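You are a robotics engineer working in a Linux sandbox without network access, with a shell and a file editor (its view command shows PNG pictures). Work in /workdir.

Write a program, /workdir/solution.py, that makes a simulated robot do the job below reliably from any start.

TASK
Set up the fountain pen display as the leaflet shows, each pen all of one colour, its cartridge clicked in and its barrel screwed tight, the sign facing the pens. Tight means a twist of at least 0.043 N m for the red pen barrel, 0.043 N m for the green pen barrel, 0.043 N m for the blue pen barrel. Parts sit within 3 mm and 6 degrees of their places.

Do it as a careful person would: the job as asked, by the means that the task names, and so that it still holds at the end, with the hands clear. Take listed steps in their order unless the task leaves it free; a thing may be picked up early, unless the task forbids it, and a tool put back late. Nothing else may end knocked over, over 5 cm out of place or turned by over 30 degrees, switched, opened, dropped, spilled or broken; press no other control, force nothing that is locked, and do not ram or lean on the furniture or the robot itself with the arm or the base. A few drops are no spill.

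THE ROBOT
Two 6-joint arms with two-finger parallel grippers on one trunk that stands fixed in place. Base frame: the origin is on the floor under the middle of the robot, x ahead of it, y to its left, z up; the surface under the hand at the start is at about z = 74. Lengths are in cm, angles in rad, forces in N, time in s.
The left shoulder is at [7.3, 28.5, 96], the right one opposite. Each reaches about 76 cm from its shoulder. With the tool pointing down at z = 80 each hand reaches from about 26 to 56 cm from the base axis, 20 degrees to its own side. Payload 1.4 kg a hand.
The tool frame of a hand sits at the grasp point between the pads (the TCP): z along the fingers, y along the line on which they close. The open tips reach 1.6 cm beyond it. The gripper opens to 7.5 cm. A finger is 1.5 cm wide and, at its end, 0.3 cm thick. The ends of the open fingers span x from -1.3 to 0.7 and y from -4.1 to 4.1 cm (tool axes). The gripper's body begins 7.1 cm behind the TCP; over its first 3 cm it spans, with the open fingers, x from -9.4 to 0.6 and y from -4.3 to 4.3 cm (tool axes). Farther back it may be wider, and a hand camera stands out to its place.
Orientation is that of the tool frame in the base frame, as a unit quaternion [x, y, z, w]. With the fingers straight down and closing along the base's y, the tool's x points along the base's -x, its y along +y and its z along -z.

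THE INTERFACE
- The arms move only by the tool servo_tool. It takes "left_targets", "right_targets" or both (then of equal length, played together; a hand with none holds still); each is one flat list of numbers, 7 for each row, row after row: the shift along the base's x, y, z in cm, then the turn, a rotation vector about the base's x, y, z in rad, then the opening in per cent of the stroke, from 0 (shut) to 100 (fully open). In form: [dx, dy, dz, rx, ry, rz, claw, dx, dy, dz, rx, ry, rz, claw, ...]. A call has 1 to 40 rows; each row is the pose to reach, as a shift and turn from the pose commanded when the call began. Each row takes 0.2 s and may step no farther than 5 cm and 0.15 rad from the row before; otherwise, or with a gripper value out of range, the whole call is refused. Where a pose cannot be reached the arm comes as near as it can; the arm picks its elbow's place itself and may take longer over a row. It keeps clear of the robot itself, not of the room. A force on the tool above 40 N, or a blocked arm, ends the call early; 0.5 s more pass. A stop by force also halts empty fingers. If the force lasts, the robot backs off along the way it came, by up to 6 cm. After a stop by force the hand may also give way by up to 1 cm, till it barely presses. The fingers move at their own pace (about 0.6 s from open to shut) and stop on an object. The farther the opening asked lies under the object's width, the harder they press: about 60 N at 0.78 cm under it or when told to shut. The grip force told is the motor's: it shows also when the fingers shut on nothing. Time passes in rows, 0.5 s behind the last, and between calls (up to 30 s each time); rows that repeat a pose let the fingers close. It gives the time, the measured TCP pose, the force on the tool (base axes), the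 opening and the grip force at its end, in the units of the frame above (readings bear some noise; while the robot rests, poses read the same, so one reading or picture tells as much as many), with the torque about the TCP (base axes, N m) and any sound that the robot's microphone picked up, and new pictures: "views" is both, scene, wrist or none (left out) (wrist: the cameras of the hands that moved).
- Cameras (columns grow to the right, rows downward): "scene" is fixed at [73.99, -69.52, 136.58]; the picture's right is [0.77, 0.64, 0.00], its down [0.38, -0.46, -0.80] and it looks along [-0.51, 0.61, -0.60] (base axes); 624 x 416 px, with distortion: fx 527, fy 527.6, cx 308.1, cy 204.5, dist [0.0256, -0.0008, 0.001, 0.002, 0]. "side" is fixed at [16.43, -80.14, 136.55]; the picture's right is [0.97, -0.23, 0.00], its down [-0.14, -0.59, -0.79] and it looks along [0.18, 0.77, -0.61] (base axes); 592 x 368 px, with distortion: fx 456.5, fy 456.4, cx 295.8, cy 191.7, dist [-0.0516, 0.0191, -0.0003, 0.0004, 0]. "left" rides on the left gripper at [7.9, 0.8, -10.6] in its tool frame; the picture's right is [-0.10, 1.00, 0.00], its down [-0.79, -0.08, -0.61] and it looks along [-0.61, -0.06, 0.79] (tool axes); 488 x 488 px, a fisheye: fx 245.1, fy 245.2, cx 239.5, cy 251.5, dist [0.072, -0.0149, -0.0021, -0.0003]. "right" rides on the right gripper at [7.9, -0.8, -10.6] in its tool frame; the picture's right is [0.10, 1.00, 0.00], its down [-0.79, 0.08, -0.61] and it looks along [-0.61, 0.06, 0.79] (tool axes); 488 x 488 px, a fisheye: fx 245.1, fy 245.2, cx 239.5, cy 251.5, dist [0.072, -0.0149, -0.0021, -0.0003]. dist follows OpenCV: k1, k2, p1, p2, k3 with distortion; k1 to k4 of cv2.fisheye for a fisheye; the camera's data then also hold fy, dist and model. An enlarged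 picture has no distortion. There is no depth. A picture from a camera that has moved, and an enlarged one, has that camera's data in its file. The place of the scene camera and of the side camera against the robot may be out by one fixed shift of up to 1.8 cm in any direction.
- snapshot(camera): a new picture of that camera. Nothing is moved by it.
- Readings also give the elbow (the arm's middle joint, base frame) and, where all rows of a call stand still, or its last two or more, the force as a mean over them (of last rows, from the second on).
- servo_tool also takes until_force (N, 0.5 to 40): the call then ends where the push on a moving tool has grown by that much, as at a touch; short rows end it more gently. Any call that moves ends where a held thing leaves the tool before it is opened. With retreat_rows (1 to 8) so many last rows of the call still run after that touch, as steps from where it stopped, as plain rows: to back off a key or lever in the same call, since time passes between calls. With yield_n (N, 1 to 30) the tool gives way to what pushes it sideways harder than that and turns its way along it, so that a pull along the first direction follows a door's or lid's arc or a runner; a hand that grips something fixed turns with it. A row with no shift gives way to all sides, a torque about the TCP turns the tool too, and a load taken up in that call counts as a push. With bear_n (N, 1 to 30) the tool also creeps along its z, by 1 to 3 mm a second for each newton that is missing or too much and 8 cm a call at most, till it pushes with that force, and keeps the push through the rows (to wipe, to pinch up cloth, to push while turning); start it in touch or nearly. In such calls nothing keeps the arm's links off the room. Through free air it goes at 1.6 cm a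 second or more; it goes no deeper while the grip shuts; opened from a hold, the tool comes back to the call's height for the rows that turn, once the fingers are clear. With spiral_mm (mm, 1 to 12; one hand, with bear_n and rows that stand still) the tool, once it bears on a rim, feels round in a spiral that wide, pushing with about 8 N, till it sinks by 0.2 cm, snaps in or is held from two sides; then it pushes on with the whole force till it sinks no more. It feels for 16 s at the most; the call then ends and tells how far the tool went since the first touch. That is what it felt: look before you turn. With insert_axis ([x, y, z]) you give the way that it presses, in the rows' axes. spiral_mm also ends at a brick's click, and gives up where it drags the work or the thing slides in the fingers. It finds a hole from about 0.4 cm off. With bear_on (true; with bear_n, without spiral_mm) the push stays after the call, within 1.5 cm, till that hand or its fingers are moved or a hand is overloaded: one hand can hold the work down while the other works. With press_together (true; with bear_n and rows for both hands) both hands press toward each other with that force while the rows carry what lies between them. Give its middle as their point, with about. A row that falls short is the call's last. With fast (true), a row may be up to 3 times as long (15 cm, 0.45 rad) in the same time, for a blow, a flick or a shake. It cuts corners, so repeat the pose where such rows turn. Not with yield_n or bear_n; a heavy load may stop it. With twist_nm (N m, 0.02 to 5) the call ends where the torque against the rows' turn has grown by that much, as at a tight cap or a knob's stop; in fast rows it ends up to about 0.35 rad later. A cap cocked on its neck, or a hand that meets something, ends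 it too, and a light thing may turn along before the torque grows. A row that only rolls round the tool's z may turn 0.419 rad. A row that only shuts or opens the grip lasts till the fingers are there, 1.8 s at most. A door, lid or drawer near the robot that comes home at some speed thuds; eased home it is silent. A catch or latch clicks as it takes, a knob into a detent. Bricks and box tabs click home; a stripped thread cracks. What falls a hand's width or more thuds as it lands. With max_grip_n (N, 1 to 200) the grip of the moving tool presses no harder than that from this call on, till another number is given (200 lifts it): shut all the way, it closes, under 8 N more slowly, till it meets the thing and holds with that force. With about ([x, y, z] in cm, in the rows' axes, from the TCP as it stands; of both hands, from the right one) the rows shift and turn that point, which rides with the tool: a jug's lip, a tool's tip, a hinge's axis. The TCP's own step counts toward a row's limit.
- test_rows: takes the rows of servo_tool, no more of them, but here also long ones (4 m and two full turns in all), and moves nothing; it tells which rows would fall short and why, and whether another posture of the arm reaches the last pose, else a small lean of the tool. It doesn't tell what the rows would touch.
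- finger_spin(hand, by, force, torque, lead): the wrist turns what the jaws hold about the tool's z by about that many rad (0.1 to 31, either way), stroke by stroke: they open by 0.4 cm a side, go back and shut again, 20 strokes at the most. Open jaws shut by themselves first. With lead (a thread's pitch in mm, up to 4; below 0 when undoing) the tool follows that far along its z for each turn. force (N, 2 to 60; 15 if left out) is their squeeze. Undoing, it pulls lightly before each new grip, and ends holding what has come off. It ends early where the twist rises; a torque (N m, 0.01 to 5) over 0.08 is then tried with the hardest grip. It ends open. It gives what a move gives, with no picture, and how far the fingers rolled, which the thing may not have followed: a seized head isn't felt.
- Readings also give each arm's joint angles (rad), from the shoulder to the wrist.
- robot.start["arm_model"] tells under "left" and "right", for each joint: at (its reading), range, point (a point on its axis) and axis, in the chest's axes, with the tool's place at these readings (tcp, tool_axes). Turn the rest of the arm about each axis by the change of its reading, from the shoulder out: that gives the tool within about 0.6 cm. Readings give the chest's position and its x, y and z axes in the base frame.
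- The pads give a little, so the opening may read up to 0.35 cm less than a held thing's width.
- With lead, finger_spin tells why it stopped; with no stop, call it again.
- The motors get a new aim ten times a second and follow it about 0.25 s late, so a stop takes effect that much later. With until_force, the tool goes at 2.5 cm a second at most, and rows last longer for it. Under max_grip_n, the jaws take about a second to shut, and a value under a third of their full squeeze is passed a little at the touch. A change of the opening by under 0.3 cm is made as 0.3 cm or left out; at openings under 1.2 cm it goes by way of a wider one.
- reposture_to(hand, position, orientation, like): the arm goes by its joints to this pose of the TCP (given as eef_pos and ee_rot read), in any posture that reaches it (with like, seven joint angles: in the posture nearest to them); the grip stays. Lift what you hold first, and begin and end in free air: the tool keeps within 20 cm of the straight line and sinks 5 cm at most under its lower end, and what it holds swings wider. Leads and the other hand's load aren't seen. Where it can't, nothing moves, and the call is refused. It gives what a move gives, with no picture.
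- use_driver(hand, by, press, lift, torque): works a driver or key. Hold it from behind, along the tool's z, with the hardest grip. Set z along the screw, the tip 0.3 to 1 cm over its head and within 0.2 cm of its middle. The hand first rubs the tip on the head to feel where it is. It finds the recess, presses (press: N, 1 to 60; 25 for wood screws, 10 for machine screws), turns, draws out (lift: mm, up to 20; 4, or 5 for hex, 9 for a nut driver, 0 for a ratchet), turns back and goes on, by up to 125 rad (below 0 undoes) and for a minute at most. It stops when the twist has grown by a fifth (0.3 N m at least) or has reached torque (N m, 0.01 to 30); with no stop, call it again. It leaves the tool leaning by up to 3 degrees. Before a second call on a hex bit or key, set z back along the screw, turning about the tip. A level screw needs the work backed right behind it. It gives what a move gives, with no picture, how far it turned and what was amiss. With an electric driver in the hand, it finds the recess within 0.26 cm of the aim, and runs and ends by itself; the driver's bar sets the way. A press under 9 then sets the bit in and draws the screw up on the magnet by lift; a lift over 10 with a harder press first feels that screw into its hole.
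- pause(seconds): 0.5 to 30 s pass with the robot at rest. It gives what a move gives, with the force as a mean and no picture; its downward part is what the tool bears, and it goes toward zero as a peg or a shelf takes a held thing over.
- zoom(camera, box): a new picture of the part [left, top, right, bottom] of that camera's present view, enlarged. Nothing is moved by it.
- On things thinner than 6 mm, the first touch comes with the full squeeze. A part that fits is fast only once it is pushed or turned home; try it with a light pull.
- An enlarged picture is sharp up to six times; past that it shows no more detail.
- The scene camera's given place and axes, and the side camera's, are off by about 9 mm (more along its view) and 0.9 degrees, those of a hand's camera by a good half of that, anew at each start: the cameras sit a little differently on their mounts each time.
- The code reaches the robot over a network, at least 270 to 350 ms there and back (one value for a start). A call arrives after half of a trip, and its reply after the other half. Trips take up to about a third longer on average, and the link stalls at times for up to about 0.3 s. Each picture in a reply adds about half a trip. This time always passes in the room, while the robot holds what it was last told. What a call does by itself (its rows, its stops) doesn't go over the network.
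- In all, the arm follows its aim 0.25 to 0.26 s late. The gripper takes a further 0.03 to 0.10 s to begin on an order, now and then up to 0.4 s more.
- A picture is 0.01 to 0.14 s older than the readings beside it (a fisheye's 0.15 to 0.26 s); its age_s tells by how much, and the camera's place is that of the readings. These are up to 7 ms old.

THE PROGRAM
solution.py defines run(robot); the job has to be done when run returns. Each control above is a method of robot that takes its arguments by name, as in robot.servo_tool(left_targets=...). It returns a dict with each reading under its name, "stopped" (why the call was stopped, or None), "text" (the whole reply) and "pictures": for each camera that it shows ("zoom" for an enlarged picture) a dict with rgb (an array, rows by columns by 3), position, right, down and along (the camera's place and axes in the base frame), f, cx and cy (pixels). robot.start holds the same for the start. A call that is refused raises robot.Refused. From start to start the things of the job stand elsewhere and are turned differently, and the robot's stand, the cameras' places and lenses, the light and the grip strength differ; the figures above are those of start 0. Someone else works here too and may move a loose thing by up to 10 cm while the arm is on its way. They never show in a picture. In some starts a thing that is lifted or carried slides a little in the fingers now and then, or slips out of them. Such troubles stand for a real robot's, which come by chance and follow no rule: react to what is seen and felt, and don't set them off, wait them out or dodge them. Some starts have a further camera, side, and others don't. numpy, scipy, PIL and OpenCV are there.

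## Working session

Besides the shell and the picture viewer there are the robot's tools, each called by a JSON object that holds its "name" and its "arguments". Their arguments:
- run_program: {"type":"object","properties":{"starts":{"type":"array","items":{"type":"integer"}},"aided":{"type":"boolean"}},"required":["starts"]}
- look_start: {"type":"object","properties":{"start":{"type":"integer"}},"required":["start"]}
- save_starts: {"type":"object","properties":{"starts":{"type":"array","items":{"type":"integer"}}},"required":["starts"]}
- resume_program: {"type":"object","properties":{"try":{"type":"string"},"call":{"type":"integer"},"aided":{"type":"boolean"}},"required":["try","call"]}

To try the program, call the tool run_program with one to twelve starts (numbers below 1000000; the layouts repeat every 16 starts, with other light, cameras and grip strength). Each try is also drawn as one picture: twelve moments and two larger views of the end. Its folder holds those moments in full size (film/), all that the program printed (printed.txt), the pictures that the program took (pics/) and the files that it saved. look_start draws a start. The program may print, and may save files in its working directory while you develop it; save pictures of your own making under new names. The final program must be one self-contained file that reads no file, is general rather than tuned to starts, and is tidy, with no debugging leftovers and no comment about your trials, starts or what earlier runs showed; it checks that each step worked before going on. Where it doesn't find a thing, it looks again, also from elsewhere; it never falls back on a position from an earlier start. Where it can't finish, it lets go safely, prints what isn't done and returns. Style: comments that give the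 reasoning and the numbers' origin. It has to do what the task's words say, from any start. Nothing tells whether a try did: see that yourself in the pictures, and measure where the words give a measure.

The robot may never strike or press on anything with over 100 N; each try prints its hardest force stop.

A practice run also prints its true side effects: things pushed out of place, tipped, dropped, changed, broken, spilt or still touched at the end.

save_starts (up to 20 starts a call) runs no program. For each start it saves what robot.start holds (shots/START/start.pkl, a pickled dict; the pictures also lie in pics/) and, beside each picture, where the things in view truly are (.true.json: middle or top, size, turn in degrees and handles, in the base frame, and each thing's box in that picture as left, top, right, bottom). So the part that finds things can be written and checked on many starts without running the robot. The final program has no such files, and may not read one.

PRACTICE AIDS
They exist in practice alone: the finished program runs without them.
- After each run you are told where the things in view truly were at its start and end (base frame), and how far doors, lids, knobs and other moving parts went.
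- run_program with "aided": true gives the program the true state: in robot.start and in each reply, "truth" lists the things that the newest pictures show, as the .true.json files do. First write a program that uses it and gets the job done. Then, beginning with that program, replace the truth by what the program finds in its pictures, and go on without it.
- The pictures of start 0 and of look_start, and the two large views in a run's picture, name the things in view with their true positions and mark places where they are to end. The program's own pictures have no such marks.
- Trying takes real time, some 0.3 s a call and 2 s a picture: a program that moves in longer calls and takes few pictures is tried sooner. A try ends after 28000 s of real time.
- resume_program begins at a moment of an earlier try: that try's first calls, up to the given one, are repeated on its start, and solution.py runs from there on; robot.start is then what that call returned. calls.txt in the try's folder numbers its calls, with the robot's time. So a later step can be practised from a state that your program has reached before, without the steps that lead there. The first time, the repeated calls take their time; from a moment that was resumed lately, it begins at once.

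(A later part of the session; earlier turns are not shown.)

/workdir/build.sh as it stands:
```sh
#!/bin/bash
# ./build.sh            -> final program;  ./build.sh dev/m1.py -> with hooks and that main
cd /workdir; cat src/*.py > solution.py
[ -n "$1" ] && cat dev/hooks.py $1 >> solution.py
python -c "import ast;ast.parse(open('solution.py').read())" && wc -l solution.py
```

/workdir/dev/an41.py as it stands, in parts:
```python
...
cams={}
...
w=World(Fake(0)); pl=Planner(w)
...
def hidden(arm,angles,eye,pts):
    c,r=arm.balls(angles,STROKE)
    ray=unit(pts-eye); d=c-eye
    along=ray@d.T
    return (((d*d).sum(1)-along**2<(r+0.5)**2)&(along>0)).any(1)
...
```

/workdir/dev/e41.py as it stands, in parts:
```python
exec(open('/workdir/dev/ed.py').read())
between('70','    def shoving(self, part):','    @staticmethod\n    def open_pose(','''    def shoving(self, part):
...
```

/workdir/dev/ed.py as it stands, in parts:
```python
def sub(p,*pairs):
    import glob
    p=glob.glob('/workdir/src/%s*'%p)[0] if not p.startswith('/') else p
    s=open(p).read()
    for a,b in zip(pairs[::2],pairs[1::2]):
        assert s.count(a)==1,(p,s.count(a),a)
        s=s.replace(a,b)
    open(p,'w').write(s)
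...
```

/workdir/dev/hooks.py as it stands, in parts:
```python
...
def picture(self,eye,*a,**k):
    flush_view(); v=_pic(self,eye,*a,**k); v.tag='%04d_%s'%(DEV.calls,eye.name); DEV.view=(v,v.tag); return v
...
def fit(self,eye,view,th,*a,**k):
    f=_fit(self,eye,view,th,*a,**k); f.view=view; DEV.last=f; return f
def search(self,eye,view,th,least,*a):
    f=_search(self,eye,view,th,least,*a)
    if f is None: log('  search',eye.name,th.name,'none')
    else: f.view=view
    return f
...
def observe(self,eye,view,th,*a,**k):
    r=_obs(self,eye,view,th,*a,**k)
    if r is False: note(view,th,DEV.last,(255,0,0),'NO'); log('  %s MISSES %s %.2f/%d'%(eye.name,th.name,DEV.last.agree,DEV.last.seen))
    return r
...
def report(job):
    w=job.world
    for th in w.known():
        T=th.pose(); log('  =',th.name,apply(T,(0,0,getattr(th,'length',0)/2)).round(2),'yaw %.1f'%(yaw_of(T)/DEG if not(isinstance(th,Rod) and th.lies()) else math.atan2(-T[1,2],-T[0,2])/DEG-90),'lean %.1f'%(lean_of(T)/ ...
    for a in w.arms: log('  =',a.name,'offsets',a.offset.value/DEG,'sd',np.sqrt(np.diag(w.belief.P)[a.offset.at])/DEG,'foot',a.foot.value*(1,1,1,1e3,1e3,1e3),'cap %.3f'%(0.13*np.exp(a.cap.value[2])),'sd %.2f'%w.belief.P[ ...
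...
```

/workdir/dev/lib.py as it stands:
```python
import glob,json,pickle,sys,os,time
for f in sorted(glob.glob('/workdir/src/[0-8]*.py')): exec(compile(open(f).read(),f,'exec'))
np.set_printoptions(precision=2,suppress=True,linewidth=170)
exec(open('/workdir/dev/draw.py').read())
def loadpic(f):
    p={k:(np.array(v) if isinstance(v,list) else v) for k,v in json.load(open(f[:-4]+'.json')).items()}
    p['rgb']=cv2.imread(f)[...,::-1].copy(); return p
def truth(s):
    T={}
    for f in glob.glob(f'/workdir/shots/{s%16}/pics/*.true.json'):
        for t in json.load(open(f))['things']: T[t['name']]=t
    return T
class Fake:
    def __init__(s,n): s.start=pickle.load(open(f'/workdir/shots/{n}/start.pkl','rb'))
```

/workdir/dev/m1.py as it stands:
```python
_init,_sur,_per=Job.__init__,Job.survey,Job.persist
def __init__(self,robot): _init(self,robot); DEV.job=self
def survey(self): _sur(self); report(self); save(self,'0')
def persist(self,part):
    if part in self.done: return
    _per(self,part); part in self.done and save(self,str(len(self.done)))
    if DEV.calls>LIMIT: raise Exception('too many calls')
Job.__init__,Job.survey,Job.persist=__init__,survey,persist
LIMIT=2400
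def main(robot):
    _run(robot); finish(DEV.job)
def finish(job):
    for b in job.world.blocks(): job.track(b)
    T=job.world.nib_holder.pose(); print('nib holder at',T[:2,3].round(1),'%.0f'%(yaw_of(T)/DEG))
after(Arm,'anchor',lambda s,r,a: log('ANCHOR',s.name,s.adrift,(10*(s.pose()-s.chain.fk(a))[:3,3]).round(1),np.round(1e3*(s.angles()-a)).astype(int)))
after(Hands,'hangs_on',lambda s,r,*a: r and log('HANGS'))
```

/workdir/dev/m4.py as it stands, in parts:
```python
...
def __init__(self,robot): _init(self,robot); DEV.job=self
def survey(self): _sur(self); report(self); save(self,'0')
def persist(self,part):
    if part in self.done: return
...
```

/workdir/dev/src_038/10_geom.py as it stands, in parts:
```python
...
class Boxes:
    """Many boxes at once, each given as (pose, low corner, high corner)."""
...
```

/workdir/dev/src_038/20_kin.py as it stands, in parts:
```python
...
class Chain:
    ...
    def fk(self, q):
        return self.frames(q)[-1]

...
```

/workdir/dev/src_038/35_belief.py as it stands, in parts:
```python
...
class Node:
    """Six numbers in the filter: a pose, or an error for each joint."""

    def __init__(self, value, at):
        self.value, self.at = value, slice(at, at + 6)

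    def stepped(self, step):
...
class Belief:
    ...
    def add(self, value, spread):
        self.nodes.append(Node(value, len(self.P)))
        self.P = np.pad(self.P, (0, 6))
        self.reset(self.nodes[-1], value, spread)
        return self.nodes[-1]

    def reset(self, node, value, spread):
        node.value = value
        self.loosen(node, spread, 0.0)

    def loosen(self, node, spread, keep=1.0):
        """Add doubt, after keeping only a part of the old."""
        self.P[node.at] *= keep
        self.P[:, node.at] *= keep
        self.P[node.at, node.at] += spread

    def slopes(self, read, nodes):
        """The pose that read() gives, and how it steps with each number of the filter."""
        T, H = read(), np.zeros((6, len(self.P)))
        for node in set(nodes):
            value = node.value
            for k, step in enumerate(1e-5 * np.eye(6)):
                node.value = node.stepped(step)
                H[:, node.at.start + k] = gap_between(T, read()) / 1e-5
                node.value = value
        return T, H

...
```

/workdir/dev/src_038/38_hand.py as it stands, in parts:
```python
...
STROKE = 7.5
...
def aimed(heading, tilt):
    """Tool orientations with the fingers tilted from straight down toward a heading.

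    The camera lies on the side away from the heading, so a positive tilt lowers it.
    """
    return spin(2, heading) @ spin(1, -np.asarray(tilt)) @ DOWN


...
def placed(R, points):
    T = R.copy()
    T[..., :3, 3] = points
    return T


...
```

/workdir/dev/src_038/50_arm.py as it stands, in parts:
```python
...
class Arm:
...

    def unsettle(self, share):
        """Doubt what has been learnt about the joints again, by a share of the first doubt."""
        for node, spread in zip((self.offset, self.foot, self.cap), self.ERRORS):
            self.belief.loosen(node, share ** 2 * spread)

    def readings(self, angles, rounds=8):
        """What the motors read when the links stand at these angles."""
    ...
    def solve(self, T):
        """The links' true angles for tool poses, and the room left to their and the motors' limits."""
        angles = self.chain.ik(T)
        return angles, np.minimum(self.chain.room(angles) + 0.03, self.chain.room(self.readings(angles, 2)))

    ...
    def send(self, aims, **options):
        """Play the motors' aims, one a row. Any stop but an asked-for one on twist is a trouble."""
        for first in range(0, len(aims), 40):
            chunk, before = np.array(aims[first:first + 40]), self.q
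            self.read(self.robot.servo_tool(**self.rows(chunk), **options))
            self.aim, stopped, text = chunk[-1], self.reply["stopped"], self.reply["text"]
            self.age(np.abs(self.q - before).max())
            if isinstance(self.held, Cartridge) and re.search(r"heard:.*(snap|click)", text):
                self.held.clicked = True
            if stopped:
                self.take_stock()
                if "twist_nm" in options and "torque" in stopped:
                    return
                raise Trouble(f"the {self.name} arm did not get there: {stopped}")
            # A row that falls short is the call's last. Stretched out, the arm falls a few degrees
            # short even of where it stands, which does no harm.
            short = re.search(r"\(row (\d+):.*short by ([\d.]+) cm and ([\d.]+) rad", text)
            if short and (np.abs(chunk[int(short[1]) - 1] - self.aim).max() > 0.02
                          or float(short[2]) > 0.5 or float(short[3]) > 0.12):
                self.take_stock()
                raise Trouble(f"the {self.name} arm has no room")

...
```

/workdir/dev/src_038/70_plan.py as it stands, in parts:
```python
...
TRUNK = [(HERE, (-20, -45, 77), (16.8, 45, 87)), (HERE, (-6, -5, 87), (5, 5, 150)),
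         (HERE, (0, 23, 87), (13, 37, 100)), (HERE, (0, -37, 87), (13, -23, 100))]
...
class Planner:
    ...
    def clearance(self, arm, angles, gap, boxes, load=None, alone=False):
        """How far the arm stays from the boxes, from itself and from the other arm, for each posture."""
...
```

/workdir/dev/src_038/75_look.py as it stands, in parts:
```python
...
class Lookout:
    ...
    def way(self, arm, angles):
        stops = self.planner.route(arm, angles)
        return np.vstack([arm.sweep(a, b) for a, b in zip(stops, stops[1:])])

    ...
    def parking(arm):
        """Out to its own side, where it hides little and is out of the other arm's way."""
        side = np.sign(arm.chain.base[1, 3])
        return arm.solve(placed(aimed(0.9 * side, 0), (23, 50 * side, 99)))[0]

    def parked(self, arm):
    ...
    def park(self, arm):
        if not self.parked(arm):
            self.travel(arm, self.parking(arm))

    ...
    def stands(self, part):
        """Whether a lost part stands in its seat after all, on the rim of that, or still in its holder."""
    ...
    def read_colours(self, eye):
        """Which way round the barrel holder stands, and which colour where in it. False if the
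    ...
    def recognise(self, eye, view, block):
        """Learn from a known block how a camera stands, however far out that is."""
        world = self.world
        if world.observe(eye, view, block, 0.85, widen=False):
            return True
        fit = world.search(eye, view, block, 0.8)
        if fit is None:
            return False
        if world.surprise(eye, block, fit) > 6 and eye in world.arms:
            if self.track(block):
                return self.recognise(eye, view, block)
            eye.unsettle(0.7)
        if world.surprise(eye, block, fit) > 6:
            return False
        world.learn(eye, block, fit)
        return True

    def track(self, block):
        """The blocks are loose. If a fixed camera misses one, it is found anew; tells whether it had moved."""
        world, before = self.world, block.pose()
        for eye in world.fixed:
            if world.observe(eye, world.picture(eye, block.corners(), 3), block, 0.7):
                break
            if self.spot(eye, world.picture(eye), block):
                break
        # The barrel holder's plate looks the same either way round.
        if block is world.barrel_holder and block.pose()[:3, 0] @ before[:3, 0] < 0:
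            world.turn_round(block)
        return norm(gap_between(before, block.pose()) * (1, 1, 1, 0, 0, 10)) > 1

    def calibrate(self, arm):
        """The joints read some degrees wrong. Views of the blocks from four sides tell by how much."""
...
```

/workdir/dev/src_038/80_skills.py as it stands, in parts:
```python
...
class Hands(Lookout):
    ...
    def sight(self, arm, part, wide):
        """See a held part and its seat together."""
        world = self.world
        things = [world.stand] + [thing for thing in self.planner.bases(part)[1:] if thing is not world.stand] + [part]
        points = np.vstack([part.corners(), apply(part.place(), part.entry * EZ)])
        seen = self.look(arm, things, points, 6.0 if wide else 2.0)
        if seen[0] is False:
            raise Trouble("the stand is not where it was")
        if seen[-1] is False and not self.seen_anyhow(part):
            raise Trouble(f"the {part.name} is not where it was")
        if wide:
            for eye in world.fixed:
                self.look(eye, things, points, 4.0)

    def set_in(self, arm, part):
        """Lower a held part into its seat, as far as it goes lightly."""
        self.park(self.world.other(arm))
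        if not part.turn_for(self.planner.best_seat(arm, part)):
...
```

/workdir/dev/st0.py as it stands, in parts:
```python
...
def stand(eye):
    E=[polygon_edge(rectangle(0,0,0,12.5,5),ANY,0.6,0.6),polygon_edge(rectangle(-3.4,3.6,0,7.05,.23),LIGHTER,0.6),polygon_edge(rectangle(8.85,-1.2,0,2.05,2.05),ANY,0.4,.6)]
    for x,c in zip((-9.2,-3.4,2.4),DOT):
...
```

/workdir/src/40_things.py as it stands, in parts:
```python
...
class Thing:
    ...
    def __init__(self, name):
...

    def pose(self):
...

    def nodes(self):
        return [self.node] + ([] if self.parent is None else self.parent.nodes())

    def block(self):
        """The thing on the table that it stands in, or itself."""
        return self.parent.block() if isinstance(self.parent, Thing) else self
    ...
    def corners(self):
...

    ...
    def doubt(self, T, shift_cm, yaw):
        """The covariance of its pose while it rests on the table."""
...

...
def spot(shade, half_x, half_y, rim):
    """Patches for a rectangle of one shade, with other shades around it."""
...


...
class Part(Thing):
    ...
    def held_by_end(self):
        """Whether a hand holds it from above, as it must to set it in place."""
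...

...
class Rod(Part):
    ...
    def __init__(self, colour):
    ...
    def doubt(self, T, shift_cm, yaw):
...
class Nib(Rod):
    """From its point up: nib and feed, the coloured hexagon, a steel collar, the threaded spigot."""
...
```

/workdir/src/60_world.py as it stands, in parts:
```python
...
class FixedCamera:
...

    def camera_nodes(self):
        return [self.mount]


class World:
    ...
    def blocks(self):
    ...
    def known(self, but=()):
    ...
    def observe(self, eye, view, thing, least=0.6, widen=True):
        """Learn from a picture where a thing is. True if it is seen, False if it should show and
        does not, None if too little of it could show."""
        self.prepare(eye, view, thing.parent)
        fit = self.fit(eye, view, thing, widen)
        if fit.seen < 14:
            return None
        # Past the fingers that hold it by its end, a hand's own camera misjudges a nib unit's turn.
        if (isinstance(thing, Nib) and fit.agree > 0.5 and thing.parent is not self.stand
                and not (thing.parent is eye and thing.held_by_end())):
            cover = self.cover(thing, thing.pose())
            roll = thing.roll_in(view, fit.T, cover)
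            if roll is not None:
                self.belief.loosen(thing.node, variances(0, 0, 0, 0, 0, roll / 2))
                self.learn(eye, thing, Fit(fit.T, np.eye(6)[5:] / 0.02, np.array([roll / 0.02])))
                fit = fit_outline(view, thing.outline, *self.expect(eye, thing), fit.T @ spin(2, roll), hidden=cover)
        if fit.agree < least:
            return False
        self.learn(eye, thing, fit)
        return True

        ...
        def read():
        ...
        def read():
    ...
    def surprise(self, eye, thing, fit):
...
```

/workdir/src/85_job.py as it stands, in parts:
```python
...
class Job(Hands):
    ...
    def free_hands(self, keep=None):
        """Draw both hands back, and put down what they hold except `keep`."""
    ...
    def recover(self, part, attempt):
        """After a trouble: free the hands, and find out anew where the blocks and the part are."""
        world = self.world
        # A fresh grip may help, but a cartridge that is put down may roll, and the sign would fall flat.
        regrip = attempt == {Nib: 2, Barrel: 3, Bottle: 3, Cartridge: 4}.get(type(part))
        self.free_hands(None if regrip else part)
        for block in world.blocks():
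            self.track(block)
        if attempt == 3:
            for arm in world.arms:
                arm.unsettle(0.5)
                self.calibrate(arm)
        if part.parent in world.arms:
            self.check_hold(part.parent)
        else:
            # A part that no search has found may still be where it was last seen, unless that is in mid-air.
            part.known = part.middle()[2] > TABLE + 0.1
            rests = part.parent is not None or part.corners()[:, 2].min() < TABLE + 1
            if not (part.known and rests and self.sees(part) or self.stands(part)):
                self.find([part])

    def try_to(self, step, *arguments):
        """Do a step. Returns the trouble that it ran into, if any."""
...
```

```bash
cd /workdir && grep -n "^class " src/40_things.py; awk '/^class Part/,/^class Sign/' src/40_things.py | head -220
```

```text
13:class Thing:
84:class Stand(Thing):
100:class NibHolder(Thing):
113:class BarrelHolder(Thing):
133:class Leaflet(Thing):
146:class Part(Thing):
217:class Rod(Part):
258:class Nib(Rod):
317:class Tube(Rod):
336:class Cartridge(Tube):
348:class Barrel(Tube):
362:class Sign(Part):
401:class Bottle(Part):
class Part(Thing):
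    """A thing that has to be set in a place: `seat`, in the frame of the thing `base`.

    It is free above its seat from the height `clear` on, and a close fit below `entry`.
    """

    fold = 1        # how many times in a turn about its z it looks the same
    squeeze = 25    # N
    flats = (None, 0, 0)  # the width across its flat sides, the first one's direction, their spacing
    handle = 0.0    # a hand that is to set it in place must hold it above this height
    rest = 0.0      # how far it is raised from its resting pose when it has to be put down
    close_fit = 0.0  # the height on it at which the close fit begins
    leans = inset = None  # for a part that goes in corner first: how it leans, how far in the corner lands
    passing_grips = []    # by which one hand holds it while the other changes its grip
    base = seat = None
    home = None           # the holder that it stood in at first, and its pose there
    turned = 0

    def seats(self):
        return self.base.pose() @ self.seat @ spin(2, 2 * math.pi * np.arange(self.fold) / self.fold)

    def place(self):
        """The one of its like seats that it is meant for."""
        return self.seats()[self.turned]

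    def turn_for(self, seat):
        self.turned = self.turned if seat is None else seat
        return seat is not None

    def tool_over(self, height):
        """The pose of the hand that holds it, when it is this high over its place."""
        return shift(z=height) @ self.place() @ inv(self.node.value)

    def offset(self):
        """How far the start of its close fit is from where it should end up."""
        return apply(self.pose(), self.close_fit * EZ) - apply(self.place(), self.close_fit * EZ)

    def lies(self):
        return False

    def sunk(self):
        """Whether it has gone in past the rim of its seat."""
        off = self.offset()
        return not self.lies() and norm(off[:2]) < 0.45 and off[2] < self.entry - 0.35

    def sits(self, height=0.0):
        """Whether it is in its place, `height` over its seat, as closely as the job asks."""
        off, lean = self.offset(), lean_of(inv(self.place()) @ self.pose())
        raised = self.base.offset()[2] if isinstance(self.base, Part) else 0
        return norm(off[:2]) < 0.3 and off[2] + raised < height + 0.2 and lean < 5.5 * DEG

    def grip_frame(self):
        """The pose that its grips are counted from."""
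        return self.pose()

    def pick_grips(self):
        return self.grips

    def held_by_end(self):
        """Whether a hand holds it from above, as it must to set it in place."""
        T = self.node.value
        return T[2, 2] < 0.1 and abs(T[1, 2]) < 0.3 and apply(inv(T), PAD)[2] > self.handle

    def face(self, direction, width):
        """The way across it, near this direction of its frame, in which the pads come to lie."""
        angle = math.atan2(direction[1], direction[0])
        if width == self.flats[0]:
            angle -= wrap(angle - self.flats[1], self.flats[2])
        return np.array([math.cos(angle), math.sin(angle), 0])


class Rod(Part):
    """A slim part of one colour, with its frame at its lower end."""

    grain, yaws, reach = 0.25, np.arange(0, 180, 15) * DEG, 0.5
    fold = 24

    def __init__(self, colour):
        super().__init__(f"{colour} {self.kind}")
        self.colour, self.leaving = colour, LEAVING[colour]
        self.patches = spot(colour, (self.dyed[1] - self.dyed[0]) / 2, 0.85 * self.radius, 0.7)
        self.plane, self.reversed = 1.3 * self.radius, about(np.mean(self.dyed) * EZ, spin(0, math.pi))
        self.marks = [((0, 0, z), (colour,)) for z in np.interp([0.15, 0.3, 0.45, 0.6], [0, 1], self.dyed)]

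    def resting(self, x, y, yaw):
        return upright(x, y, TABLE + self.radius, yaw) @ spin(1, math.pi / 2) @ shift(z=-np.mean(self.dyed))

    def settled(self, T):
        middle = apply(T, np.mean(self.dyed) * EZ)
        return pose(swing(T[:3, 2], unit(T[:3, 2] * (1, 1, 0))) @ T[:3, :3],
                    (middle[0], middle[1], TABLE + self.radius)) @ shift(z=-np.mean(self.dyed))

    def doubt(self, T, shift_cm, yaw):
        level = carried(pose(T[:3, :3]), variances(shift_cm, shift_cm, 0.06, 0.015, 0.015, yaw))
        return level + variances(0, 0, 0, 0, 0, 0.3)

    def lies(self):
        return not isinstance(self.parent, Arm) and lean_of(self.pose()) > 1

    def grip_frame(self):
        """Lying, it is gripped from above however it has rolled."""
        T = self.pose()
        return T @ spin(2, math.atan2(-T[2, 1], -T[2, 0])) if self.lies() else T

    def pick_grips(self):
        return self.lying_grips if self.lies() else self.grips


def post(radius, low, high):
    return HERE, (-radius, -radius, low), (radius, radius, high)


class Nib(Rod):
    """From its point up: nib and feed, the coloured hexagon, a steel collar, the threaded spigot."""

    kind, radius, length, dyed = "nib unit", 0.73, 5.8, (1.86, 4.6)
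    FLATS, RIM, COLLAR, SPIGOT = 1.26, 0.775, 4.9, 0.555
    boxes = [post(0.35, 0, 1.86), post(0.64, 1.86, 4.6), post(RIM, 4.6, COLLAR), post(SPIGOT, COLLAR, length)]
    fold, squeeze = 6, 45
    clear, entry, close_fit, handle = 3.1, 1.24, 1.86, 4.5
    grips = all_round(top_grips(COLLAR + 0.16, 2 * SPIGOT), 24, fold)
    # Close by a wall there may be room for the fingers only at the spigot, or at the feed.
    lying_grips = (table_grips([(2.7, 0), (3.5, 0.6)], radius, FLATS) + table_grips([(1.1, 1.5)], radius, 0.7, True)
                   + table_grips([(5.55, 0), (5.8, 0.4)], radius, 2 * SPIGOT, True))

    def outline(self, eye):
        low, high = self.dyed
        ridges = hexagon(0, 0, 0, self.FLATS)
        facing = (ridges + np.roll(ridges, -1, axis=0)) / 2
        shown = facing @ eye > (self.FLATS / 2) ** 2
        above = eye[2] > self.length + 0.3 * math.hypot(eye[0], eye[1])
        parts = [flanks(eye, (self.COLLAR, self.SPIGOT), (self.length, self.SPIGOT), ANY, 0.15, 0.7),
                 flanks(eye, (high, self.RIM), (self.COLLAR, self.RIM), ANY, 0.1, 0.5),
                 near_arc(eye, self.COLLAR, self.RIM, None if above else EZ, ANY, 0.4, 4.0 if above else 2.1),
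                 near_arc(eye, self.length, self.SPIGOT, None if above else EZ, ANY, 0.5, 6.2 if above else 2.1),
                 near_arc(eye, high, self.RIM if eye[2] > high else 0.66, EZ, self.leaving)]
        for k, (ridge, after) in enumerate(zip(ridges, np.roll(ridges, -1, axis=0))):
            if shown[k] != shown[k - 1]:
                parts.append(line_edge(ridge + (low + 0.2) * EZ, ridge + (high - 0.3) * EZ, ridge, self.leaving, 0.13))
            # The hexagon ends in a short chamfer. Seen from the point, its colour ends at the far side.
            if shown[k] == (eye[2] > low - 0.1 * norm(eye)):
                parts.append(line_edge(0.9 * ridge + low * EZ, 0.9 * after + low * EZ, -EZ, self.leaving, 0.15))
        if above:
            parts.append(circle_edge((0, 0, self.length), 0.37, LIGHTER, 16))
        return np.vstack(parts)

    def roll_in(self, view, T, hidden):
        """By how much it is turned about its axis against T, in the camera's frame, or None.

        The outline hardly tells, but the hexagon's faces differ in shade.
        """
        eye = inv(T)[:3, 3]
        degrees = round(math.atan2(eye[1], eye[0]) / DEG) + np.arange(-52, 53)
        z, angle = np.meshgrid(np.linspace(self.dyed[0] + 0.2, self.dyed[1] - 0.3, 16), degrees * DEG)
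        points = np.stack([self.radius * np.cos(angle), self.radius * np.sin(angle), z], -1)
        uv = view.pixels(apply(T, points))
        seen = view.shows(uv) & ~hidden(points.reshape(-1, 3), eye).reshape(z.shape)
        level, score = np.log(view.sample(uv, 1.0) + 14), np.zeros(60)
        for k in range(3, len(degrees) - 3):
            both = seen[k - 3] & seen[k + 3]
            if both.sum() >= 4:
                step = np.median((level[k + 3] - level[k - 3])[both], axis=0)
                score[degrees[k] % 60] += math.tanh(norm(step) / 0.4)
        best = int(score.argmax())
        score = np.roll(score, 30 - best)
        if score[30] < 0.06 + 1.6 * np.delete(score, np.arange(22, 39)).max():
            return None
        peak = np.maximum(score[24:37] - score[30] / 2, 0)
        return (best - 30 + np.average(np.arange(-6, 7), weights=peak)) * DEG


class Tube(Rod):
    """A round part: coloured, with a pale band. Its `sides` are the lines (height, radius) along which
    its colour ends, a little inside its true outline."""

    def seats(self):
        """The nib unit rocks in its socket, but rights itself under what is set on it."""
        T = self.base.pose()
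        return about(apply(T, Nib.length * EZ), pose(swing(T[:3, 2], EZ))) @ super().seats()

    def outline(self, eye):
        r, (below, above) = self.sides[0][1][1], self.band
        parts = [flanks(eye, low, high, self.leaving, self.length / 28) for low, high in self.sides]
        parts += [near_arc(eye, below, r, EZ, self.leaving), near_arc(eye, above, r, -EZ, self.leaving)]
        for way, (z, radius) in ((-1, self.sides[0][0]), (1, self.sides[-1][1])):
            facing = way * (eye[2] - z) > 0
            parts.append(near_arc(-eye if facing else eye, z, radius, way * EZ, self.leaving, 0.7))
        return np.vstack(parts)


class Cartridge(Tube):
    kind, radius, length, dyed, band = "cartridge", 0.35, 3.8, (0, 3.8), (3.0, 3.31)
    sides = [((0.0, 0.2), (0.18, 0.333)), ((0.18, 0.333), (3.0, 0.333)), ((3.31, 0.333), (3.8, 0.3))]
    boxes = [post(radius, 0, length)]
    in_holder = (-3, -1)
    clicked, pressed = False, 0  # whether it has been heard to snap in, and how often it has had the full push
    clear = entry = 0.9
    seat = shift(z=Nib.length - entry)
    grips = all_round(top_grips(2.1, 2 * radius), 24, 24)
    lying_grips = table_grips([(0.7, 0)], radius, 2 * radius)


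class Barrel(Tube):
    kind, radius, length, dyed, band = "barrel", 0.775, 8.4, (0, 8.4), (5.85, 6.2)
    sides = [((0.0, 0.76), (5.85, 0.76)), ((6.2, 0.76), (7.85, 0.63)), ((7.85, 0.63), (8.4, 0.39))]
    boxes = [post(radius, 0, length)]
    in_holder, squeeze, rest = (3, 0), 40, 90 * DEG  # laid flat, it would roll away
    THREAD = 0.3  # it comes to rest this far over the collar, and is drawn down in three turns
    turns_made = 0.0
    seat, entry = shift(z=Nib.COLLAR + THREAD), Nib.length - Nib.COLLAR - THREAD
    clear = entry + Cartridge.length - Cartridge.entry
    turning_grips = top_grips(4.4, 2 * radius)
    grips = all_round(turning_grips, 24, 24)
    lying_grips = table_grips([(2.4, 0), (1.2, 0.5)], radius, 2 * radius)


class Sign(Part):
```

```bash
cd /workdir && cp -r src dev/src_040 && cat dev/ed.py && grep -n "unsettle\|ERRORS" src/*.py dev/hooks.py && python - <<'E'
exec(open('/workdir/dev/ed.py').read())
sub('35','''    def __init__(self, value, at):
        self.value, self.at = value, slice(at, at + 6)
''','''    def __init__(self, value, spread, at):
        self.value, self.first, self.at = value, (value, spread), slice(at, at + 6)
''','''Node(value, len(self.P))''','''Node(value, spread, len(self.P))''',
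'''    def slopes(self, read, nodes):''','''    def unsettle(self, nodes, share):
        """Doubt what has been learnt again, by a share of the first doubt."""
        for node in nodes:
            self.loosen(node, share ** 2 * node.first[1])

    def forget(self, nodes):
        for node in nodes:
            self.reset(node, *node.first)

    def slopes(self, read, nodes):''')
sub('50','''    def unsettle(self, share):
        """Doubt what has been learnt about the joints again, by a share of the first doubt."""
        for node, spread in zip((self.offset, self.foot, self.cap), self.ERRORS):
            self.belief.loosen(node, share ** 2 * spread)

''','',
'''            # A row that falls short is the call's last. Stretched out, the arm falls a few degrees
            # short even of where it stands, which does no harm.
            short = re.search(r"\\(row (\\d+):.*short by ([\\d.]+) cm and ([\\d.]+) rad", text)
''','''            # A row that falls short is the call's last. Stretched out, the arm falls a few degrees short
            # even of where it stands. That does no harm there, but the robot counts on from it.
            short = re.search(r"\\(row (\\d+):.*short by ([\\d.]+) cm and ([\\d.]+) rad", text)
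            self.adrift |= bool(short)
''')
sub('60','''    def camera_nodes(self):
        return [self.mount]
''','''    def nodes(self):
        return [self.mount]

    camera_nodes = nodes
''',
'''        # Past the fingers that hold it by its end, a hand's own camera misjudges a nib unit's turn.
        if (isinstance(thing, Nib) and fit.agree > 0.5 and thing.parent is not self.stand
                and not (thing.parent is eye and thing.held_by_end())):
''','''        # Past its own fingers a hand's camera may misjudge a nib unit's turn. It is only asked
        # when they hold the hexagon and have not come to lie on its flats.
        if (isinstance(thing, Nib) and fit.agree > 0.5 and thing.parent is not self.stand
                and not (thing.parent is eye and (thing.held_by_end() or eye.gap < Nib.FLATS))):
''')
sub('75','''        """Out to its own side, where it hides little and is out of the other arm's way."""
        side = np.sign(arm.chain.base[1, 3])
        return arm.solve(placed(aimed(0.9 * side, 0), (23, 50 * side, 99)))[0]
''','''        """Drawn in over its own end of the deck, where it hides little and is out of the other arm's way."""
        side = np.sign(arm.chain.base[1, 3])
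        return arm.solve(placed(aimed(1.35 * side, 0), (11.5, 48.5 * side, 98)))[0]
''',
'''        if world.surprise(eye, block, fit) > 6 and eye in world.arms:
            if self.track(block):
                return self.recognise(eye, view, block)
            eye.unsettle(0.7)
''','''        if world.surprise(eye, block, fit) > 6:
            if eye in world.arms and self.track(block):
                return self.recognise(eye, view, block)
            world.belief.unsettle(eye.nodes(), 0.7)
''',
'''        """The blocks are loose. If a fixed camera misses one, it is found anew; tells whether it had moved."""
        world, before = self.world, block.pose()
        for eye in world.fixed:
            if world.observe(eye, world.picture(eye, block.corners(), 3), block, 0.7):
                break
            if self.spot(eye, world.picture(eye), block):
                break
''','''        """The blocks are loose. If no fixed camera sees one in its place, it is found anew.
        Tells whether it had moved."""
        world, before = self.world, block.pose()
        if not any(world.observe(eye, world.picture(eye, block.corners(), 3), block, 0.8) for eye in world.fixed):
            any(self.spot(eye, world.picture(eye), block) for eye in world.fixed)
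''',
'''    def survey(self):
''','''    def take_bearings(self):
        """Tie every camera to the blocks. A fixed one that recognises none of them would only mislead."""
        world = self.world
        world.fixed = [eye for eye in world.fixed if any(self.recognise(eye, world.picture(eye, block.corners(), 5), block)
                                                         for block in world.blocks())] or world.fixed
        self.colours_known = self.colours_known or any(self.read_colours(eye) for eye in world.fixed)
        for arm in world.arms:
            self.calibrate(arm)

    def start_afresh(self):
        """One false sighting can spoil all that has been learnt about the joints and the cameras."""
        world = self.world
        for arm in world.arms:
            self.park(arm)
        for eye in world.arms + world.fixed:
            world.belief.forget(eye.nodes())
        for thing in world.known():
            if thing.parent is None:
                world.belief.loosen(thing.node, thing.doubt(thing.pose(), 1.0, 0.03), 0.0)
        self.take_bearings()

    def survey(self):
''',
'''        for eye in world.fixed:
            self.recognise(eye, world.picture(eye, world.stand.corners(), 5), world.stand)
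        self.colours_known = any(self.read_colours(eye) for eye in world.fixed)
        for arm in world.arms:
            self.calibrate(arm)
        for arm in self.nearest_arms''','''        self.colours_known = False
        self.take_bearings()
        for arm in self.nearest_arms''')
sub('85','''        self.free_hands(None if regrip else part)
        for block in world.blocks():
            self.track(block)
        if attempt == 3:
            for arm in world.arms:
                arm.unsettle(0.5)
                self.calibrate(arm)
''','''        self.free_hands(None if regrip else part)
        for arm in world.arms:
            if arm.adrift:
                self.park(arm)
        for block in world.blocks():
            self.track(block)
        if attempt == 3:
            self.start_afresh()
''')
E
sed -n 13,83p src/40_things.py; cat dev/hooks.py
```

```text
def sub(p,*pairs):
    import glob
    p=glob.glob('/workdir/src/%s*'%p)[0] if not p.startswith('/') else p
    s=open(p).read()
    for a,b in zip(pairs[::2],pairs[1::2]):
        assert s.count(a)==1,(p,s.count(a),a)
        s=s.replace(a,b)
    open(p,'w').write(s)
def between(p,a,b,new):
    import glob
    p=glob.glob('/workdir/src/%s*'%p)[0] if not p.startswith('/') else p; s=open(p).read()
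    assert s.count(a)==1,(p,s.count(a),a)
    i=s.index(a); j=s.index(b,i+1) if b else len(s)
    open(p,'w').write(s[:i]+new+s[j:])
src/50_arm.py:26:    ERRORS = (variances(*np.array([2, 2, 2, 3.5, 2.5, 4]) * DEG), variances(1.1, 0.7, 0.6, 0.01, 0.016, 0.012),
src/50_arm.py:35:        self.offset, self.foot, self.cap = (belief.add(np.zeros(6), spread) for spread in self.ERRORS)
src/50_arm.py:51:    def unsettle(self, share):
src/50_arm.py:53:        for node, spread in zip((self.offset, self.foot, self.cap), self.ERRORS):
src/75_look.py:187:            eye.unsettle(0.7)
src/85_job.py:122:                arm.unsettle(0.5)
class Thing:
    plane = 0.0      # height over the table at which its patches show
    patches = []     # (shade, weight, (x from, x to, y from, y to)) in a view from above
    grain = 0.5      # cm for a pixel of that view
    yaws = np.arange(0, 180, 7.5) * DEG  # how the patches may be turned there
    turns = (0, math.pi)                 # and the thing against them
    reach = 1.8      # cm by which its outline may then be off
    marks = []       # (point, shades): where it must show one of these
    reversed = spin(2, math.pi)          # how it may be taken for itself, turned round
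    sure = 0.7       # the share of its outline that must fit when it is searched for

    def __init__(self, name):
        self.name, self.node, self.parent, self.known, self.shoved = name, None, None, False, False

    def pose(self):
        return self.node.value if self.parent is None else self.parent.pose() @ self.node.value

    def nodes(self):
        return [self.node] + ([] if self.parent is None else self.parent.nodes())

    def block(self):
        """The thing on the table that it stands in, or itself."""
        return self.parent.block() if isinstance(self.parent, Thing) else self

    def placed_boxes(self):
        T = self.pose()
        return [(T @ local, low, high) for local, low, high in self.boxes]

    def corners(self):
        return np.vstack([apply(T, box_corners(low, high)) for T, low, high in self.placed_boxes()])

    def middle(self):
        return self.corners().mean(axis=0)

    def outline(self, eye):
        return self.edges

    def resting(self, x, y, yaw):
        """Its pose on the table, when its patches lie at this place."""
        return upright(x, y, TABLE - self.boxes[0][1][2], yaw)

    def settled(self, T):
        """The pose on the table that is nearest to T."""
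        return self.resting(T[0, 3], T[1, 3], yaw_of(T))

    def doubt(self, T, shift_cm, yaw):
        """The covariance of its pose while it rests on the table."""
        return variances(shift_cm, shift_cm, 0.02, 0.0015, 0.0015, yaw)

    def play(self, size):
        """The covariance of a shift by about `size` cm, such as it can make where it is."""
        if self.parent is None:
            return self.doubt(self.pose(), size, size / 8) - self.doubt(self.pose(), 0, 0)
        spread = variances(*[size] * 3, *[size / 6] * 3)
        if not isinstance(self.parent, Thing):  # between two pads it swivels more easily still
            spread += carried(shift(*-PAD) @ self.node.value, variances(0, 0, 0, 0, size / 3, 0))
        return spread


def top_of(block):
    """The height of a block's top; None stands for the table."""
    return TABLE if block is None else block.pose()[2, 3]


def spot(shade, half_x, half_y, rim):
    """Patches for a rectangle of one shade, with other shades around it."""
    ratio = half_x * half_y / ((half_x + rim) * (half_y + rim) - half_x * half_y)
    return [(shade, 1 + 0.6 * ratio, (-half_x, half_x, -half_y, half_y)),
            (shade, -0.6 * (1 + ratio), (-half_x - rim, half_x + rim, -half_y - rim, half_y + rim))]




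# ======================= development hooks (not in the final program) =======================
import os, pickle, sys, time, traceback
np.set_printoptions(precision=2, suppress=True, linewidth=200)
exec(open('/workdir/dev/draw.py').read())
class DEV: calls=0; t=0.0; depth=0; n=0; job=None; f=None; view=None; items=[]; notes=[]; pics=0; robot=None
def log(*a):
    if DEV.f is None: DEV.f=open('log.txt','w'); os.makedirs('ov',exist_ok=True)
    print('%4d %4.0f'%(DEV.calls,DEV.t),' '*DEV.depth,*a,file=DEV.f,flush=True)
def nm(x):
    if hasattr(x,'name'): return x.name
    if isinstance(x,Grip):
        return 'grip(tilt %.0f w %.2f span %.2f c %.1f)'%(math.degrees(math.atan2(-x.T[2,0],-x.T[2,2])),x.width,x.span,x.cost)
    if isinstance(x,(list,tuple)): return '['+','.join(nm(y) for y in x)+']'
    if isinstance(x,float): return '%.2f'%x
    if isinstance(x,np.ndarray): return str(x) if x.size<8 else 'arr'
    return '' if callable(x) else str(x)
class Spy:
    def __init__(s,r): s.__dict__['r']=r
    def __getattr__(s,k):
        f=getattr(s.r,k)
        if k in('start','Refused'): return f
        def call(**kw):
            DEV.calls+=1; r=f(**kw); DEV.t=r.get('time_s',DEV.t)
            if k in('zoom','snapshot'): DEV.pics+=1
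            odd=[l for l in r['text'].split('\n') if any(w in l.lower() for w in('sound','click','thud','crack','short','heard','left the'))]
            if k=='test_rows' and odd: log('TEST',r['text'][:600])
            elif r.get('stopped') or odd: log('!!',k,r.get('stopped'),' / '.join(odd)[:300])
            return r
        return call
    def __reduce__(s): return (int,())
def traced(cls,*names):
    for n in names:
        def mk(f,n):
            def g(self,*a,**k):
                log('>',n,*[nm(x) for x in a]); DEV.depth+=1
                try: return f(self,*a,**k)
                finally: DEV.depth-=1
            return g
        if hasattr(cls,n): setattr(cls,n,mk(getattr(cls,n),n))
def flush_view():
    if DEV.view is not None:
        v,name=DEV.view
        cv2.imwrite('ov/%s.jpg'%name,draw(v,DEV.items,1.0,0.6,name+'\n'+'\n'.join(DEV.notes))[...,::-1])
    DEV.view,DEV.items,DEV.notes=None,[],[]
_pic=World.picture
def picture(self,eye,*a,**k):
    flush_view(); v=_pic(self,eye,*a,**k); v.tag='%04d_%s'%(DEV.calls,eye.name); DEV.view=(v,v.tag); return v
World.picture=picture
def note(view,th,fit,col,what):
    if DEV.view and DEV.view[0] is view and fit.seen:
        DEV.items.append((th.outline,fit.T,col)); DEV.notes.append('%s %s %.2f/%d'%(what,th.name,fit.agree,fit.seen))
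_fit,_learn,_search,_obs=World.fit,World.learn,World.search,World.observe
def fit(self,eye,view,th,*a,**k):
    f=_fit(self,eye,view,th,*a,**k); f.view=view; DEV.last=f; return f
def search(self,eye,view,th,least,*a):
    f=_search(self,eye,view,th,least,*a)
    if f is None: log('  search',eye.name,th.name,'none')
    else: f.view=view
    return f
def learn(self,eye,th,f):
    if len(f.rows)==1: log('  %s roll %.1f'%(eye.name,f.rest[0]*0.02/DEG)); return _learn(self,eye,th,f)
    rd,nd=lambda: inv(eye.camera())@th.pose(),eye.camera_nodes()+th.nodes()
    su=self.belief.surprise(rd,nd,f); T0=rd(); _learn(self,eye,th,f); T1=rd(); d=gap_between(T0,T1)
    view=getattr(f,'view',DEV.last.view if hasattr(DEV,'last') else None); f.view=view
    note(f.view,th,Fit(T1,agree=f.agree,seen=f.seen),(0,255,255),'')
    log('  %s sees %s %.2f/%d su %.1f d %s r %s'%(eye.name,th.name,f.agree,f.seen,su,10*(T1-T0)[:3,3].round(2),(d[3:]/DEG).round(1)))
    with open('fits.pkl','ab') as o: pickle.dump((getattr(f.view,'tag',None),th.name,T1,f.agree,eye.camera(),th.parent and th.parent.name),o)
def observe(self,eye,view,th,*a,**k):
    r=_obs(self,eye,view,th,*a,**k)
    if r is False: note(view,th,DEV.last,(255,0,0),'NO'); log('  %s MISSES %s %.2f/%d'%(eye.name,th.name,DEV.last.agree,DEV.last.seen))
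    return r
World.fit,World.learn,World.search,World.observe=fit,learn,search,observe
_cf=Arm.can_follow
def can_follow(self,path):
    r=_cf(self,path)
    if not r: log('PATH',self.chain.low,self.chain.high,*[self.readings(q)+self.sag for q in path[::4]])
    return r
Arm.can_follow=can_follow
_follow,_grip=Arm.follow,Arm.grip
def follow(self,path,*a,**k):
    _follow(self,path,*a,**k); T=self.pose()
    log('  %s %d rows at %s miss mm %s q %s'%(self.name,len(path),T[:3,3].round(1),(10*(T-self.chain.fk(path[-1]))[:3,3]).round(1),np.round(1e3*(self.angles()-path[-1])).astype(int)))
def grip(self,*a,**k):
    _grip(self,*a,**k); log('  %s grip %s -> gap %.2f force %.1f'%(self.name,a,self.gap,self.reply[self.name+'_grasp_force']))
Arm.follow,Arm.grip=follow,grip
for cls in (Lookout,Hands,globals().get('Job')):
    if cls: traced(cls,*[n for n,f in vars(cls).items() if callable(f) and n[0]!='_' and n not in
        ('look','nearest_arms','park','travel','furnish','set_out','insist_on','spot','way','stages','parked','try_to','work','vote','seen_anyhow','check_hold','sight') and not isinstance(f,staticmethod)])
for _n in('stir','scrub'):
    def _mk(f,n):
        def g(*a): log('>',n); return f(*a)
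        return staticmethod(g)
    setattr(Hands,_n,_mk(getattr(Hands,_n),_n))
def after(cls,n,f):
    g=getattr(cls,n)
    def h(self,*a,**k):
        try: r=g(self,*a,**k)
        except Exception: f(self,'exc',*a); raise
        f(self,r,*a); return r
    setattr(cls,n,h)
after(Hands,'probe',lambda s,r,arm,rod: log('height %.2f'%(rod.offset()[2]-rod.entry),rod.offset()))
after(Job,'try_to',lambda s,r,*a: r is not None and log('TROUBLE',r))
after(Arm,'take_stock',lambda s,r: log('STOCK',s.name))
_put=World.put
def put(self,th,par,T,sp):
    if sys._getframe(1).f_code.co_name=='inspect' and sp[2,2]<0.01:
        o=th.offset(); log('OFF',th.name,'aside %.2f height %.2f + %.2f lean %.1f'%(norm(o[:2]),o[2],th.base.offset()[2] if isinstance(th.base,Nib) else 0,lean_of(inv(th.place())@th.pose())/DEG))
    _put(self,th,par,T,sp)
World.put=put
def insp(s,r,arm,th,*a):
    if isinstance(r,str):
        o=th.offset(); log('OFF BAD',th.name,'aside %.2f height %.2f + %.2f lean %.1f'%(norm(o[:2]),o[2],th.base.offset()[2] if isinstance(th.base,Nib) else 0,lean_of(inv(th.place())@th.pose())/DEG))
    if isinstance(th,Barrel) and a: log('TW %.2f'%th.turns_made)
after(Job,'inspect',insp)
def report(job):
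    w=job.world
    for th in w.known():
        T=th.pose(); log('  =',th.name,apply(T,(0,0,getattr(th,'length',0)/2)).round(2),'yaw %.1f'%(yaw_of(T)/DEG if not(isinstance(th,Rod) and th.lies()) else math.atan2(-T[1,2],-T[0,2])/DEG-90),'lean %.1f'%(lean_of(T)/DEG),th.parent and th.parent.name)
    for a in w.arms: log('  =',a.name,'offsets',a.offset.value/DEG,'sd',np.sqrt(np.diag(w.belief.P)[a.offset.at])/DEG,'foot',a.foot.value*(1,1,1,1e3,1e3,1e3),'cap %.3f'%(0.13*np.exp(a.cap.value[2])),'sd %.2f'%w.belief.P[a.cap.at,a.cap.at][2,2]**.5)
def save(job,name):
    for e in job.world.arms+job.world.fixed: e.lens._blurred={}
    for a in job.world.arms: a.reply={k:v for k,v in a.reply.items() if k!='pictures'}
    pickle.dump((job,DEV.calls),open('cp_%s.pkl'%name,'wb')); log('CHECKPOINT',name,DEV.calls)
def load(path,robot):
    job,DEV.calls=pickle.load(open(path,'rb')); job.world.robot=robot
    for a in job.world.arms: a.robot=robot
    return job
class _M: pass
_m=_M(); _m.__dict__=globals(); sys.modules['sol']=_m
for _c in list(globals().values()):
    if isinstance(_c,type) and _c.__module__==Thing.__module__ and _c is not Thing: _c.__module__='sol'
Thing.__module__='sol'
_run=run
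def run(robot):
    t0=time.process_time()
    try: main(Spy(robot))
    except Exception as e:
        log(traceback.format_exc()); print('EXC',repr(e)[:200])
    flush_view()
    if DEV.job: report(DEV.job)
    print('calls',DEV.calls,'pics',DEV.pics,'t %.0f'%DEV.t,'cpu %.0f'%(time.process_time()-t0))
```

```bash
cd /workdir && cat >> dev/an41.py <<'E'
print('--- new parking')
lk=Lookout(Fake(0)); res=[]
for s,es in cams.items():
    res.append([sum(0.5*hidden(a,lk.parking(a),e,pts).mean()+0.5*hidden(a,lk.parking(a),e,core).mean() for a in w.arms) for e in es])
res=np.array(res); print(np.sort(res[:,0])[-8:],np.sort(res[:,1])[-14:])
for a in w.arms:
    q=lk.parking(a); print(q,a.solve(a.chain.fk(q))[1],pl.clearance(a,q[None],STROKE,Boxes(TRUNK),None,True))
E
python dev/an41.py | sed -n '/--- new/,$p'
cat > dev/m5.py <<'E'
exec(open('/workdir/dev/m1.py').read())
LIMIT=1750
START=int(os.getcwd().split('start')[-1])
NOSIDE={209,212,217,220,222}; AFRESH={208:'7',210:'4',212:'10',221:'2'}
_w=World.__init__
def _wi(self,robot):
    if START in NOSIDE: robot.start['pictures'].pop('side',None); print('no side')
    _w(self,robot)
World.__init__=_wi
_save=save
def save(job,name):
    _save(job,name)
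    if AFRESH.get(START)==name: print('afresh',job.try_to(job.start_afresh)); report(job)
E
./build.sh dev/m5.py
```

```text
--- new parking
[0. 0. 0. 0. 0. 0. 0. 0.] [0.08 0.12 0.13 0.16 0.18 0.23 0.27 0.4  0.4  0.4  0.5  0.55 0.62 0.67]
[ 1.29 -0.13  1.95  1.33 -0.   -0.06] 0.210524282898656 [3.92]
[-1.29 -0.13  1.95  1.33 -0.    0.06] 0.2106834551761525 [3.92]
3175 solution.py
```

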